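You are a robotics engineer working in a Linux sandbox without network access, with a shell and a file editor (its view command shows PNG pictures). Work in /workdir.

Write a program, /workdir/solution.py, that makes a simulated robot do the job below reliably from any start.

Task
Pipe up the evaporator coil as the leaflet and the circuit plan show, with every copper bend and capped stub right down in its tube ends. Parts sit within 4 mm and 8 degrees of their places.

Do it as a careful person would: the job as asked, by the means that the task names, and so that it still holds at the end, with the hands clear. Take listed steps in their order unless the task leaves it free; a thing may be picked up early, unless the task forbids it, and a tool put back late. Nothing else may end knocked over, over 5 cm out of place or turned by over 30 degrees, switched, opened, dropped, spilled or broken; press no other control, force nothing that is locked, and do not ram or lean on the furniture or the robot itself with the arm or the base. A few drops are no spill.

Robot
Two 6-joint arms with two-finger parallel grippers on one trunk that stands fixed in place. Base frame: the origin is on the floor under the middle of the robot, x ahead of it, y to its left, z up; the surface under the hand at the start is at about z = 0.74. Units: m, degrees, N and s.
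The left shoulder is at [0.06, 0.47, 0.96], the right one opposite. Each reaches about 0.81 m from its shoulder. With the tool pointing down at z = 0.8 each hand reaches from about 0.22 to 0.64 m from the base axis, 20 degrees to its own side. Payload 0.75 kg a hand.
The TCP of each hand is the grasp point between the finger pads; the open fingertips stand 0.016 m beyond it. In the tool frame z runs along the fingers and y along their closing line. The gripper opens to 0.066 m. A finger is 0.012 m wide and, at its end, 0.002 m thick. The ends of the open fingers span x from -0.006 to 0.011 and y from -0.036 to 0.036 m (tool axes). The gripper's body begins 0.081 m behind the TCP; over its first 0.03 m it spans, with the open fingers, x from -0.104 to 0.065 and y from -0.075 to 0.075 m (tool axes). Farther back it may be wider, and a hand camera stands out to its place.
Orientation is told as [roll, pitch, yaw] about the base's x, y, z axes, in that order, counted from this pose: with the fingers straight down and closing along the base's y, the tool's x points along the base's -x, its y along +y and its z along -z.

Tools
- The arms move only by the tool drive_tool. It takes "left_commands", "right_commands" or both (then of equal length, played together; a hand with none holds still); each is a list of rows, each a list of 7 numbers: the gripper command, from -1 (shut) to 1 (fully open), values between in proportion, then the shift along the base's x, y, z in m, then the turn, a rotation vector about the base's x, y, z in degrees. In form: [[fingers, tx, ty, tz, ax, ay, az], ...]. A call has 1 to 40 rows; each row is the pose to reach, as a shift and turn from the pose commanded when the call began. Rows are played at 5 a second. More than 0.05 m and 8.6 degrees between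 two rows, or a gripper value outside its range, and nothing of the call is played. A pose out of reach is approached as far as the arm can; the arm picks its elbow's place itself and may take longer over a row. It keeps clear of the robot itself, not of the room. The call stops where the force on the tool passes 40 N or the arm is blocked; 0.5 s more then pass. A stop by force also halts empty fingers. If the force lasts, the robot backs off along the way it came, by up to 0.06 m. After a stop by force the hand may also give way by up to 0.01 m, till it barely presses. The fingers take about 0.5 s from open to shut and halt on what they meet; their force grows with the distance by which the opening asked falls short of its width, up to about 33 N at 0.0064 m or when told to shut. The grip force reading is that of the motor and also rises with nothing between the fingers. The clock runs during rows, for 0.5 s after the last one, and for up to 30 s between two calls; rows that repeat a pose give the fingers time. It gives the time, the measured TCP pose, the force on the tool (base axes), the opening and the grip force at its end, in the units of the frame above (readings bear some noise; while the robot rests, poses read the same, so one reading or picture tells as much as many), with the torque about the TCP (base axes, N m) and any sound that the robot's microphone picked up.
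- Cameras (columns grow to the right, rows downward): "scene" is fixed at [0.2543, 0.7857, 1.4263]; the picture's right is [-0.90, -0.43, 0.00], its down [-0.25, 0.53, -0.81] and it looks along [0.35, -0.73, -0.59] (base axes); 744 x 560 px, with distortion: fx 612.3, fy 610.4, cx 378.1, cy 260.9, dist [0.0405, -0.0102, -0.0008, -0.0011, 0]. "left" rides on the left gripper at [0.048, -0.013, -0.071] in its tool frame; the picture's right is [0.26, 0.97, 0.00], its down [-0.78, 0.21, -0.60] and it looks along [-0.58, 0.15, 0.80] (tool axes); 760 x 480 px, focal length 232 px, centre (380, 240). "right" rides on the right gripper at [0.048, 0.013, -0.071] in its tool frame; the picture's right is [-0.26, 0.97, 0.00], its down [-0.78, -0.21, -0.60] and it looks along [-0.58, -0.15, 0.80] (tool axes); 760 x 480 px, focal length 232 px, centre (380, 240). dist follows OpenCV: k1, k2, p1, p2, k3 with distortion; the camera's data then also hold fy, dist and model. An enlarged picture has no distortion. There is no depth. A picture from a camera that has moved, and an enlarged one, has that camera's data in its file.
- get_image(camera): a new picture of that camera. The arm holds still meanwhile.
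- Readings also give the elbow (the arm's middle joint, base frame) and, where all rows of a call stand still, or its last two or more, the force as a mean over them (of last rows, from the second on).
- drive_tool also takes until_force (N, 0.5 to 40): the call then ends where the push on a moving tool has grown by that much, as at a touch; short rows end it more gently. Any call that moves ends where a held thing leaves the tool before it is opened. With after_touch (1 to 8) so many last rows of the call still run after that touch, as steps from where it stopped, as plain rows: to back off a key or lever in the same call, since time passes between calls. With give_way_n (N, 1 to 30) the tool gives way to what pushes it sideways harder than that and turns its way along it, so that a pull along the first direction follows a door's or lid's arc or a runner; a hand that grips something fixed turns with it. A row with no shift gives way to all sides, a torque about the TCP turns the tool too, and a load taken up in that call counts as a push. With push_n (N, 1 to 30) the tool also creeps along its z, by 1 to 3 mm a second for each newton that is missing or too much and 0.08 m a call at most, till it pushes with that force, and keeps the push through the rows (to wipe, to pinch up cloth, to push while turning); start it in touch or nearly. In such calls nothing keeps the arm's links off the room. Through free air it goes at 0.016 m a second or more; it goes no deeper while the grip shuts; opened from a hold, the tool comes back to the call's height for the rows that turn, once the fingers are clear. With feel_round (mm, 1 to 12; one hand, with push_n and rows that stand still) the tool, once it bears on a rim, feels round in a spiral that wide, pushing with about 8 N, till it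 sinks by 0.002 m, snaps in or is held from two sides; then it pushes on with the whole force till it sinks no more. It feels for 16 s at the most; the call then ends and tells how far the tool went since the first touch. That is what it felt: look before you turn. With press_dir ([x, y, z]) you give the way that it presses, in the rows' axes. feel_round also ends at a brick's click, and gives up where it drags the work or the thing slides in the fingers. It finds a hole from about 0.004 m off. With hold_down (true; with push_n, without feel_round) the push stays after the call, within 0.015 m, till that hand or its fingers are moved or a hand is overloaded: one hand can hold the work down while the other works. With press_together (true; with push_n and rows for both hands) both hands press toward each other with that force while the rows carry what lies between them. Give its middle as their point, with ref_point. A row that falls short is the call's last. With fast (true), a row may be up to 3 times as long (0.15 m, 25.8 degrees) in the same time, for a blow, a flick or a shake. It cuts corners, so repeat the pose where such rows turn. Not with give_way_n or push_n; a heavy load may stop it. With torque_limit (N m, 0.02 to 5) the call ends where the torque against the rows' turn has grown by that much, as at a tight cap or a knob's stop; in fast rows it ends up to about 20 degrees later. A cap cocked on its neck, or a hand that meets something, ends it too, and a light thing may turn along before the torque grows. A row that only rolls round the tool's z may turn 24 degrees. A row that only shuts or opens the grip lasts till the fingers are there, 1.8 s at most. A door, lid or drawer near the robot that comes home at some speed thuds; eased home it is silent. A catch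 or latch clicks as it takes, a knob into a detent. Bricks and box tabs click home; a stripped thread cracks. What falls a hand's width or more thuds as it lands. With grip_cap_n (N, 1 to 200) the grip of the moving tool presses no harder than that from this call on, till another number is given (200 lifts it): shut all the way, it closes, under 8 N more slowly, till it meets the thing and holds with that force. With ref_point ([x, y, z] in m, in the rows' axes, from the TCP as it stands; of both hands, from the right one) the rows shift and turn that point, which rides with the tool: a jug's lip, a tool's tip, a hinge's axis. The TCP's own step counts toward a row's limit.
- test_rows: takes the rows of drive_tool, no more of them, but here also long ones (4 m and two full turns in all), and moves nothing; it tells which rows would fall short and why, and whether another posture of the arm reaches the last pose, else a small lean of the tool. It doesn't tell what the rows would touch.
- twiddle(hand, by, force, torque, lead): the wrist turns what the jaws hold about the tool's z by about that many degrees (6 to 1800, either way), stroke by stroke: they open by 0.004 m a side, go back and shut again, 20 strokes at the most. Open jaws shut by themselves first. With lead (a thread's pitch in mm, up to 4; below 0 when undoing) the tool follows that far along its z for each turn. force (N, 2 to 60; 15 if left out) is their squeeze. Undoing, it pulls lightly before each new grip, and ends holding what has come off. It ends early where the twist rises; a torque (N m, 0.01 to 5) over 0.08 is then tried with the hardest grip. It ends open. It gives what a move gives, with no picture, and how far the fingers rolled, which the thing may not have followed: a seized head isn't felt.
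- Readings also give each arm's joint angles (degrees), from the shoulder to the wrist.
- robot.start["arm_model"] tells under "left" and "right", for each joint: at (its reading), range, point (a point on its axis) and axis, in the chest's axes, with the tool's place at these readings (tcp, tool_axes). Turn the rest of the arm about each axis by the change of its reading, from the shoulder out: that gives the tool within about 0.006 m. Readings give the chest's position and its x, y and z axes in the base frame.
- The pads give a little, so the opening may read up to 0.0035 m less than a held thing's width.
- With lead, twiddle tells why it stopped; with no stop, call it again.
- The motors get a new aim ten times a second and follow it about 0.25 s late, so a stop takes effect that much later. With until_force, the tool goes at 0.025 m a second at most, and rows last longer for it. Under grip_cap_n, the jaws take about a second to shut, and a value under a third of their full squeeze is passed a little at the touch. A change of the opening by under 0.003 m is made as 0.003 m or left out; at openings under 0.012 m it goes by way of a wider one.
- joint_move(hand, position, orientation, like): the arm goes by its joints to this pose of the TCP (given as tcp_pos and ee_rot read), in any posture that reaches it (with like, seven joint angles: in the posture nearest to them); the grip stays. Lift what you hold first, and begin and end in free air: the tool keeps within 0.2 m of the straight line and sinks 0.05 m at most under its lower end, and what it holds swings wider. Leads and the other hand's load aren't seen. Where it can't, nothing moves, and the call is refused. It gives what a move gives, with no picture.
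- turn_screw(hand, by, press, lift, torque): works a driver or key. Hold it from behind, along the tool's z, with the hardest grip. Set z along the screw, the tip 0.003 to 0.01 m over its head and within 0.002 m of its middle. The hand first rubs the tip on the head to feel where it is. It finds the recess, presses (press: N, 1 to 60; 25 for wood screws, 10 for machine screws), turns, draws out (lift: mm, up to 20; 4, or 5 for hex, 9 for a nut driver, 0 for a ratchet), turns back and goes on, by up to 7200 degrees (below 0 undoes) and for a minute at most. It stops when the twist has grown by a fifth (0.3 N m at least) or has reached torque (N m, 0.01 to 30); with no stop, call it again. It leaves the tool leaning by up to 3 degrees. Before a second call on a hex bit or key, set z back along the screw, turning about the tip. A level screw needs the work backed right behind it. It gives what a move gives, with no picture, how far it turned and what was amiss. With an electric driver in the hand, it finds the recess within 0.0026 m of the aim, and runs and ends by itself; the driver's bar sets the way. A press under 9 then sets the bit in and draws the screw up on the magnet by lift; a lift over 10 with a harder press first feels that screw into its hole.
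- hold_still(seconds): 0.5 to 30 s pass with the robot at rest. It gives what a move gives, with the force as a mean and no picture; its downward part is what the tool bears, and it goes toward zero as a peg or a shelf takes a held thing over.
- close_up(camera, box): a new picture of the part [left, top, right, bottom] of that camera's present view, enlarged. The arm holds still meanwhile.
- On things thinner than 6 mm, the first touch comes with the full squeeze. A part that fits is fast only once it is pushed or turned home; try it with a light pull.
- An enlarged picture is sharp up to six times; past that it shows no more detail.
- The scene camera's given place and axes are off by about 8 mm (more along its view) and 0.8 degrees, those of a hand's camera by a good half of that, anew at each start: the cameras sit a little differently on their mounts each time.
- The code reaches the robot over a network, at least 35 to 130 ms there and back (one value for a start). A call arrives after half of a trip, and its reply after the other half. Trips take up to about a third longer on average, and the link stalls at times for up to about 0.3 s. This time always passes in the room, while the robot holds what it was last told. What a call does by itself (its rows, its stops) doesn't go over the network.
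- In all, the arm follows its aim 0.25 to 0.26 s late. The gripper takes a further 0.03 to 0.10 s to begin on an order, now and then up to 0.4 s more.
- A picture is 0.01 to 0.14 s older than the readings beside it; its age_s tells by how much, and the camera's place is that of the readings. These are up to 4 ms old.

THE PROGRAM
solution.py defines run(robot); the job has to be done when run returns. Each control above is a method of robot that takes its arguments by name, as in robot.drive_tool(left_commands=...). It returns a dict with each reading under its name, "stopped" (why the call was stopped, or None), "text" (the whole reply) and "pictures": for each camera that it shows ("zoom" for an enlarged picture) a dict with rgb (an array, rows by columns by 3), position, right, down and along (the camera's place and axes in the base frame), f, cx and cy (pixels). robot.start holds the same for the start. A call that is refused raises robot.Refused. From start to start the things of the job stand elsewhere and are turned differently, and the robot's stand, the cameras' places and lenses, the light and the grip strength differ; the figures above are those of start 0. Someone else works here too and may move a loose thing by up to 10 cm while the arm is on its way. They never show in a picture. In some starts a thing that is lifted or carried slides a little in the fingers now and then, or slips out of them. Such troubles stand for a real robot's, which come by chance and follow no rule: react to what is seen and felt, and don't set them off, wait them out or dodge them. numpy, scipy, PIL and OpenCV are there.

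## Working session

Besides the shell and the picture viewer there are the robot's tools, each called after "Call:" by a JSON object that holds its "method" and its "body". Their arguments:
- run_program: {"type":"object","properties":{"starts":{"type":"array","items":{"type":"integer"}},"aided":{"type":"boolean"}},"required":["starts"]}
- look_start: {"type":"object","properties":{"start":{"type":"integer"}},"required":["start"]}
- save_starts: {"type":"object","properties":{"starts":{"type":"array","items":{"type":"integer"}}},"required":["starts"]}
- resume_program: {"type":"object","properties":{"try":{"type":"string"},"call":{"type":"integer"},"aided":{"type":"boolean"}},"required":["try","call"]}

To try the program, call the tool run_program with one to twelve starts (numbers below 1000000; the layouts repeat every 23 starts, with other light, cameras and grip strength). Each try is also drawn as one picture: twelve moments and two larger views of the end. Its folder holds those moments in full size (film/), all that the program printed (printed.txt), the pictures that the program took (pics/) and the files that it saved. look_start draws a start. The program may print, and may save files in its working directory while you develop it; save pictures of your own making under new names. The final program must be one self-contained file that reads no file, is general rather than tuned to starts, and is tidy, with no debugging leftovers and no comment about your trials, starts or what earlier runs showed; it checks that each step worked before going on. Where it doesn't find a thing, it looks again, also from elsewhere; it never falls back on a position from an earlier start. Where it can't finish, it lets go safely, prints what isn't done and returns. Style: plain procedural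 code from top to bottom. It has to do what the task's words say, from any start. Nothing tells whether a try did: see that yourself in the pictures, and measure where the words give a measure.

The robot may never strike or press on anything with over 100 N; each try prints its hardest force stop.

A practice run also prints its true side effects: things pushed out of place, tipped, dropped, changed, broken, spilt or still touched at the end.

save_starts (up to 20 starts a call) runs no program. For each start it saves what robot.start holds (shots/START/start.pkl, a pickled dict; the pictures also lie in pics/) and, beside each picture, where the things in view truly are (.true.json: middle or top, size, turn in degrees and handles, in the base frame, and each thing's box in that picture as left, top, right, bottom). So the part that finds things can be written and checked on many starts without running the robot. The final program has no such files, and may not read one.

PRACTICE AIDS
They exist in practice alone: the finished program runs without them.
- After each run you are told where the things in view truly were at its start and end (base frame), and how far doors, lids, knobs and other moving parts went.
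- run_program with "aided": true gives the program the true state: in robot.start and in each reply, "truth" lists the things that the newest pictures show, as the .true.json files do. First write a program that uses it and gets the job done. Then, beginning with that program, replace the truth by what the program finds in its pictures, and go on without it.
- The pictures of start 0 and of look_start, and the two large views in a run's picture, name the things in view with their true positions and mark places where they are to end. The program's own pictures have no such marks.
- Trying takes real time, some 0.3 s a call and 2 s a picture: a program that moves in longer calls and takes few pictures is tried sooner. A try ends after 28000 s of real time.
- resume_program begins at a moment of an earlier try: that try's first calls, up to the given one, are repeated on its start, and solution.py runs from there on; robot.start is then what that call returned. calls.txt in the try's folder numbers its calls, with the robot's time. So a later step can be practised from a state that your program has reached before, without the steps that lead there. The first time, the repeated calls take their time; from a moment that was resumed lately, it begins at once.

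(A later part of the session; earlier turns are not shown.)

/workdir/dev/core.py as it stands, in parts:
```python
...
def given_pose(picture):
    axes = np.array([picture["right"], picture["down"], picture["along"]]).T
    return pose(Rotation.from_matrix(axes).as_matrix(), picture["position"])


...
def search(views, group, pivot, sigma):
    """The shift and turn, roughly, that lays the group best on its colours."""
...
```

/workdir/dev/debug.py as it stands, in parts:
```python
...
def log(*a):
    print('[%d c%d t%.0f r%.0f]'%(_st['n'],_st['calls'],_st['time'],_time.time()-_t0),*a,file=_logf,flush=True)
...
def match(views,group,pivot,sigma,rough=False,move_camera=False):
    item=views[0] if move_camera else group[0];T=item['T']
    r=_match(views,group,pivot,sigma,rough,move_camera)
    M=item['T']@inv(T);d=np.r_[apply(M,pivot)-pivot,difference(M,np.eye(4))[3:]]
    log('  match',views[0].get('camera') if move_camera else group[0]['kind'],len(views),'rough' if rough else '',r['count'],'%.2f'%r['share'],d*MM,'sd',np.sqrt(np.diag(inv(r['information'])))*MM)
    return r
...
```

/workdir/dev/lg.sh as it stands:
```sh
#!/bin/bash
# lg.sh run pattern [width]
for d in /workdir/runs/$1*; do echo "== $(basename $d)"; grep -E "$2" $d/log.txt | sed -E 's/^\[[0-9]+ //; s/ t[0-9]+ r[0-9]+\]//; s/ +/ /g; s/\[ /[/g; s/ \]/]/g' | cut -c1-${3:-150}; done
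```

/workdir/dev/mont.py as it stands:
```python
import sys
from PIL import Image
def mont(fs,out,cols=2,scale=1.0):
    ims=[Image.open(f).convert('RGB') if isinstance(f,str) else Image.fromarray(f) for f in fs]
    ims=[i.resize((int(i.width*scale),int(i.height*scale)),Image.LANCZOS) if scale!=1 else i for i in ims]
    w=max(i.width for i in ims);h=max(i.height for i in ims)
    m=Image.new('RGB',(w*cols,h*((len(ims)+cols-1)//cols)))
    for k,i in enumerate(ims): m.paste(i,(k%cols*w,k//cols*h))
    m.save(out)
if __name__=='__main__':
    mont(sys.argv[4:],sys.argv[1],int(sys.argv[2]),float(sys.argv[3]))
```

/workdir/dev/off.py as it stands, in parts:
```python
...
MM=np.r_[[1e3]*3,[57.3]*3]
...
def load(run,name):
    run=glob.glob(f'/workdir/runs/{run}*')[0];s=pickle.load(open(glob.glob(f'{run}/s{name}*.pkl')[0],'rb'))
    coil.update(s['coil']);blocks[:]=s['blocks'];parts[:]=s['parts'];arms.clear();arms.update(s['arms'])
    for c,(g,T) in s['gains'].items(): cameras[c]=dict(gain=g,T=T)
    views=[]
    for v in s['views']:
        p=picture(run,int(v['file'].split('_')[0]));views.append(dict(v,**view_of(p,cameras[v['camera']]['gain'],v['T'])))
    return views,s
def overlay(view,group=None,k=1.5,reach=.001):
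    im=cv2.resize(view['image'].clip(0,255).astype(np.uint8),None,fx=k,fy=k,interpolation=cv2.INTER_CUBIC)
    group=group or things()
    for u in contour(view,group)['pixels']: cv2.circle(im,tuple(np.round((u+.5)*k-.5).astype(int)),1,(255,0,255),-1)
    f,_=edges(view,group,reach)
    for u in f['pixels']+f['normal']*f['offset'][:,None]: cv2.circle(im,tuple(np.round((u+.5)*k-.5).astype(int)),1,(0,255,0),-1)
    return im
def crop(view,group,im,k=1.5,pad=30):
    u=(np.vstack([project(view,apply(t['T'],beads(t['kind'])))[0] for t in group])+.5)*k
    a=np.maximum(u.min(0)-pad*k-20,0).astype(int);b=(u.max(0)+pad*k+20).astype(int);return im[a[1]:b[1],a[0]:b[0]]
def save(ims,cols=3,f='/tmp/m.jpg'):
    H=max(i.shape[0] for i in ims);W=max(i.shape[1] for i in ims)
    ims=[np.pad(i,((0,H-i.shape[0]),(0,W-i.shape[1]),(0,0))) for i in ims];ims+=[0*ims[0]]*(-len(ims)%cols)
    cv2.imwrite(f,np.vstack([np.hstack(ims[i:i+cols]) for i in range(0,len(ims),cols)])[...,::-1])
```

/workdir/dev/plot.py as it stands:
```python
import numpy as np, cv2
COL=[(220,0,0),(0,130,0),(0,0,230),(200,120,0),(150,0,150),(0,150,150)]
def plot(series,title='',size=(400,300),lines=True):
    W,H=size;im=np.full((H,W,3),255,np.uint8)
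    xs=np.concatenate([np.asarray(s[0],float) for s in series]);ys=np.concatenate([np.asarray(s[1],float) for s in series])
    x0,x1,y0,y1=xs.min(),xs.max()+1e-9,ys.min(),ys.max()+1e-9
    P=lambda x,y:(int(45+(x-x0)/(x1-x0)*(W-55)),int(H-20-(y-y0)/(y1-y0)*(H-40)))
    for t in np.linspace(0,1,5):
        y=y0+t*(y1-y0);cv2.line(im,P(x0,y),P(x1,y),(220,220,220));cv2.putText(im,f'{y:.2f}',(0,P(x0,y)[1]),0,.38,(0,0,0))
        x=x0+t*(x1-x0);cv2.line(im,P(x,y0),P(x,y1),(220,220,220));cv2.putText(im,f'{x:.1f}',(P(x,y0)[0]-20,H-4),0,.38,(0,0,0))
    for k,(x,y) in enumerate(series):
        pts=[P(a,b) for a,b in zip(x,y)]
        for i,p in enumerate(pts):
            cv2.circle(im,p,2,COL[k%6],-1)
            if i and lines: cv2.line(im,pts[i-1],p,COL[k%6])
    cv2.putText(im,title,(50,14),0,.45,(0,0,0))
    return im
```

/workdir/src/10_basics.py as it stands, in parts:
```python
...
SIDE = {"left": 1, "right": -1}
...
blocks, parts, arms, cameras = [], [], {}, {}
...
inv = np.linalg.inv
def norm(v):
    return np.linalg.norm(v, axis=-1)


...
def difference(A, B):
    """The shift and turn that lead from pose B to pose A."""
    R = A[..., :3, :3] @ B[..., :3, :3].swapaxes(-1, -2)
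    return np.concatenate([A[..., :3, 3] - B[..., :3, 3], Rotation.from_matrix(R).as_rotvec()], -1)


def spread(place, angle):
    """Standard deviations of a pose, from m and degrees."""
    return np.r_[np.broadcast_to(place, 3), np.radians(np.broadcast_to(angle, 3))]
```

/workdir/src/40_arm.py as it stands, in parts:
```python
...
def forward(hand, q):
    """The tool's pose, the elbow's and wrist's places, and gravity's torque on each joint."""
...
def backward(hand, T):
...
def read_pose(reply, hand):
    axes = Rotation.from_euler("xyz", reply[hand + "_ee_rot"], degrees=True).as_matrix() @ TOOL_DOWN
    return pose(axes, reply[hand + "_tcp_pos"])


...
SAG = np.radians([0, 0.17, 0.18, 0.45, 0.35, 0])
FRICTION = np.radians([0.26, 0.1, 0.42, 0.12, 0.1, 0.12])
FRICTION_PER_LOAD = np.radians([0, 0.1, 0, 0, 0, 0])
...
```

```bash
cd /workdir && dev/lg.sh 011_start2 "." 170 | grep -E "^c(7[5-9]|8[0-7]) " | grep -v "look" ; python3 dev/mont.py /tmp/m.jpg 1 0.55 runs/011_start2/v0082_hover.jpg runs/011_start9/v0080_low.jpg runs/011_start9/v0212_down.jpg
```

```text
c75 travel left True [629.19 162.57 940.78] q [-26. 43. 51. -9. 58. -108.] err [-0.32 0.92 -0.69 -0.05 -0.03 0.36] cpu 0.0
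c76 match left 1 259 0.65 [-3.03 0.39 -0.16 -0.19 -1.04 0.23] sd [0.27 0.32 0.34 0.13 0.14 0.06]
c78 travel right True [569.21 -4.94 1022.56] q [37. 44. 42. 24. 52. -58.] err [0.91 -0.6 -0.82 0.01 -0.24 -0.4] cpu 0.0
c79 match right 1 517 0.94 [0.29 -0.82 -0.39 0.23 0.16 -0.01] sd [0.53 0.33 0.45 0.12 0.15 0.07]
c80 match left 1 27 0.34 [0.21 -0.62 0.52 -0.02 -0.09 -0.56] sd [0.43 0.46 0.45 0.32 0.29 0.09]
c81 match scene 1 116 0.33 [-0.08 -0.23 -3.59 -0.46 -0.63 -0.04] sd [0.32 0.49 1.07 0.12 0.15 0.04]
c82 match right 1 222 0.79 [0.16 0.88 -0.04 -0.12 -0.22 0.19] sd [0.32 0.2 0.29 0.06 0.07 0.05]
c82 prior [-1.9 0.38 34.32 -0.22 -1.06 0.5]
c82 match short 3 50 0.34 [3.98 2.32 -0.96 5.89 -4.48 1.85] sd [0.15 0.24 0.25 0.44 0.21 0.14]
c82 match short 3 51 0.34 [0.46 0.94 -0.87 0.92 -0.37 0.27] sd [0.16 0.26 0.31 0.52 0.2 0.15]
c82 hover all [2.53 3.68 32.56 6.58 -5.95 2.53]
c82 truth short return bend [0.625, 0.159, 0.917] -89.0 2 [0.887, 0.946]
c83 move left [3.43 2.86 -6.69 -6.58 5.95 -2.53] err [0.24 -0.43 -0.11 0.02 -0.21 -0.3] F [-19.4, 6.6, -1.9] open 0.0112 
c84 move left [-0.24 0.43 -6.89 -0.02 0.21 0.3] err [-0.28 -0.05 -3. 0.04 -0.03 -0.06] F [6.1, -4.0, 3.9] open 0.0112 
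c85 match left 1 31 0.42 [0.21 -0.64 0.52 0.17 -0.03 -0.45] sd [0.28 0.45 0.5 0.3 0.24 0.09]
c86 match scene 1 157 0.44 [0.12 -0.5 -4.21 -0.53 -0.54 -0.07] sd [0.21 0.36 0.78 0.1 0.13 0.04]
c87 match right 1 210 0.79 [-0.38 -0.11 -0.18 0.05 0.1 -0.19] sd [0.34 0.21 0.3 0.07 0.08 0.05]
c87 prior [-0.26 -0.01 15.99 0.04 -0.03 -0.06]
c87 match short 3 43 0.31 [-0.64 -0.4 -1.06 -0.13 1.1 -0.19] sd [0.17 0.62 0.36 1.37 0.26 0.15]
c87 match short 3 41 0.30 [0.07 0.25 0. 0.77 -0.11 -0.15] sd [0.24 0.82 0.36 1.87 0.37 0.16]
c87 low all [-0.84 -0.14 14.93 0.68 0.97 -0.38]
c87 truth short return bend [0.625, 0.159, 0.9] -92.0 7 [0.868, 0.932]
```

View /tmp/m.jpg

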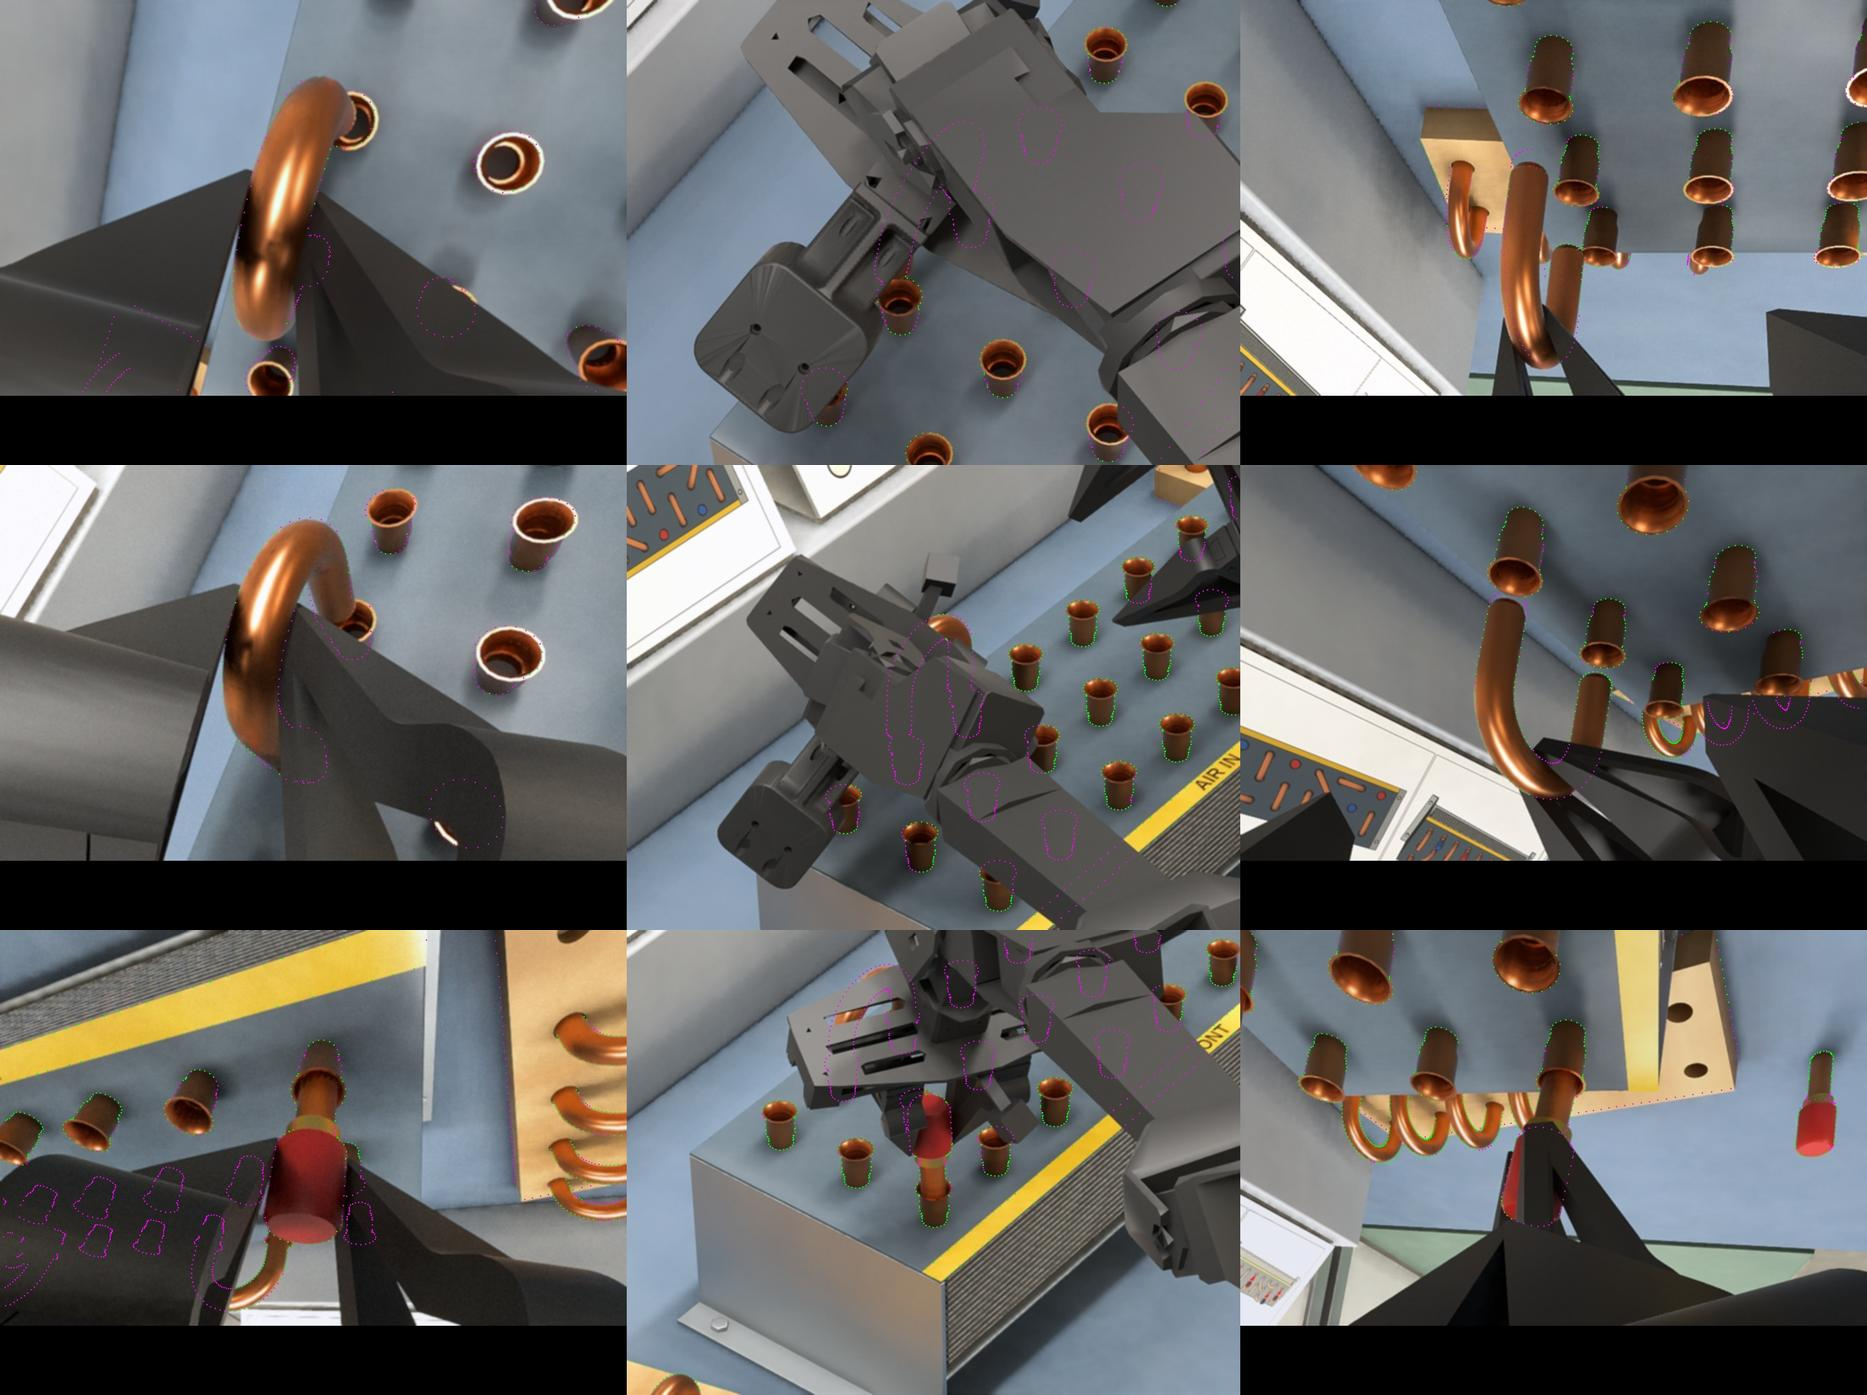

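```bash
cd /workdir && python3 - <<'EOF'
import re,glob
for run in sorted(glob.glob('runs/011*')):
    for l in open(run+'/log.txt'):
        if 'PICK' in l: print();print(run[-1],l.split()[5][:5],end=' ');n=0
        m=re.search(r'press \w+ (\d+) err \[(.*?)\] F \[(.*?)\]',l)
        if m:
            n+=1
            if n<8: print('%s:%.1f(%.0f)'%(m[1],float(m[2].split()[2])-1,float(m[3].split(',')[2])),end='  ')
EOF
python3 - <<'EOF'
import sys;sys.path.insert(0,'/workdir/dev')
from off import *
ims=[]
for run,name,k in(('011_start9','0212',0),('011_start9','0195',2),('011_start0','0193',2),('011_start2','0259',2),('011_start2','0202',2),('011_start9','0251',2)):
    vs,s=load(run,name);h=vs[0]['camera'];p=arms[h]['holds']
    for _ in range(3): r=match([vs[k]],[p],p['T'][:3,3],spread(.003,4))
    ims.append(crop(vs[k],[p],overlay(vs[k],[p,coil],2.5),2.5))
save(ims,6)
EOF
```

```text
0 short 0:5.3(8)  5:-1.9(6)  10:-2.2(12)  15:-7.5(11)  20:-7.7(14)  24:-9.8(18)  28:-15.2(17)  
0 short 0:4.7(7)  5:1.0(9)  10:-3.8(8)  15:-5.0(13)  20:-5.2(16)  24:-5.8(21)  28:-15.5(15)  
0 red 0:5.9(12)  5:5.9(15)  10:5.7(13)  15:5.5(20)  20:1.2(17)  24:-3.0(19)  28:-7.3(17)  
0 blue 0:6.8(9)  5:4.0(10)  10:1.1(12)  15:1.0(15)  20:-0.1(16)  24:-1.6(23)  28:-1.9(20)  
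2 short 0:4.4(6)  5:3.2(9)  10:-2.5(10)  15:-6.9(12)  20:-7.0(15)  24:-7.1(18)  28:-16.0(15)  
2 short 0:6.1(7)  5:3.2(6)  10:-1.1(10)  15:-3.4(11)  20:-3.5(17)  24:-3.9(18)  28:-10.3(17)  
2 red 0:8.5(13)  5:8.2(14)  10:3.5(12)  15:1.8(16)  20:-0.9(16)  24:-1.0(23)  28:-1.8(26)  
2 blue 0:5.2(8)  5:3.7(10)  10:2.6(12)  15:0.2(17)  20:0.1(18)  24:-0.6(17)  28:-1.3(24)  
9 short 0:6.9(7)  5:6.1(10)  10:2.9(11)  15:-2.5(14)  20:-2.6(16)  24:-3.1(19)  28:-3.4(23)  
9 short 0:5.2(8)  5:-0.7(7)  10:-4.1(9)  15:-4.4(13)  20:-4.6(15)  24:-4.8(20)  28:-4.9(18)  
9 red 0:9.3(8)  5:6.4(9)  10:5.2(12)  15:4.2(15)  20:1.1(18)  24:0.9(24)  28:0.9(23)  
9 blue 0:4.7(11)  5:1.3(11)  10:0.2(14)  15:0.1(14)  20:-0.0(19)  24:-0.9(20)  28:-2.3(21)  
```

View /tmp/m.jpg

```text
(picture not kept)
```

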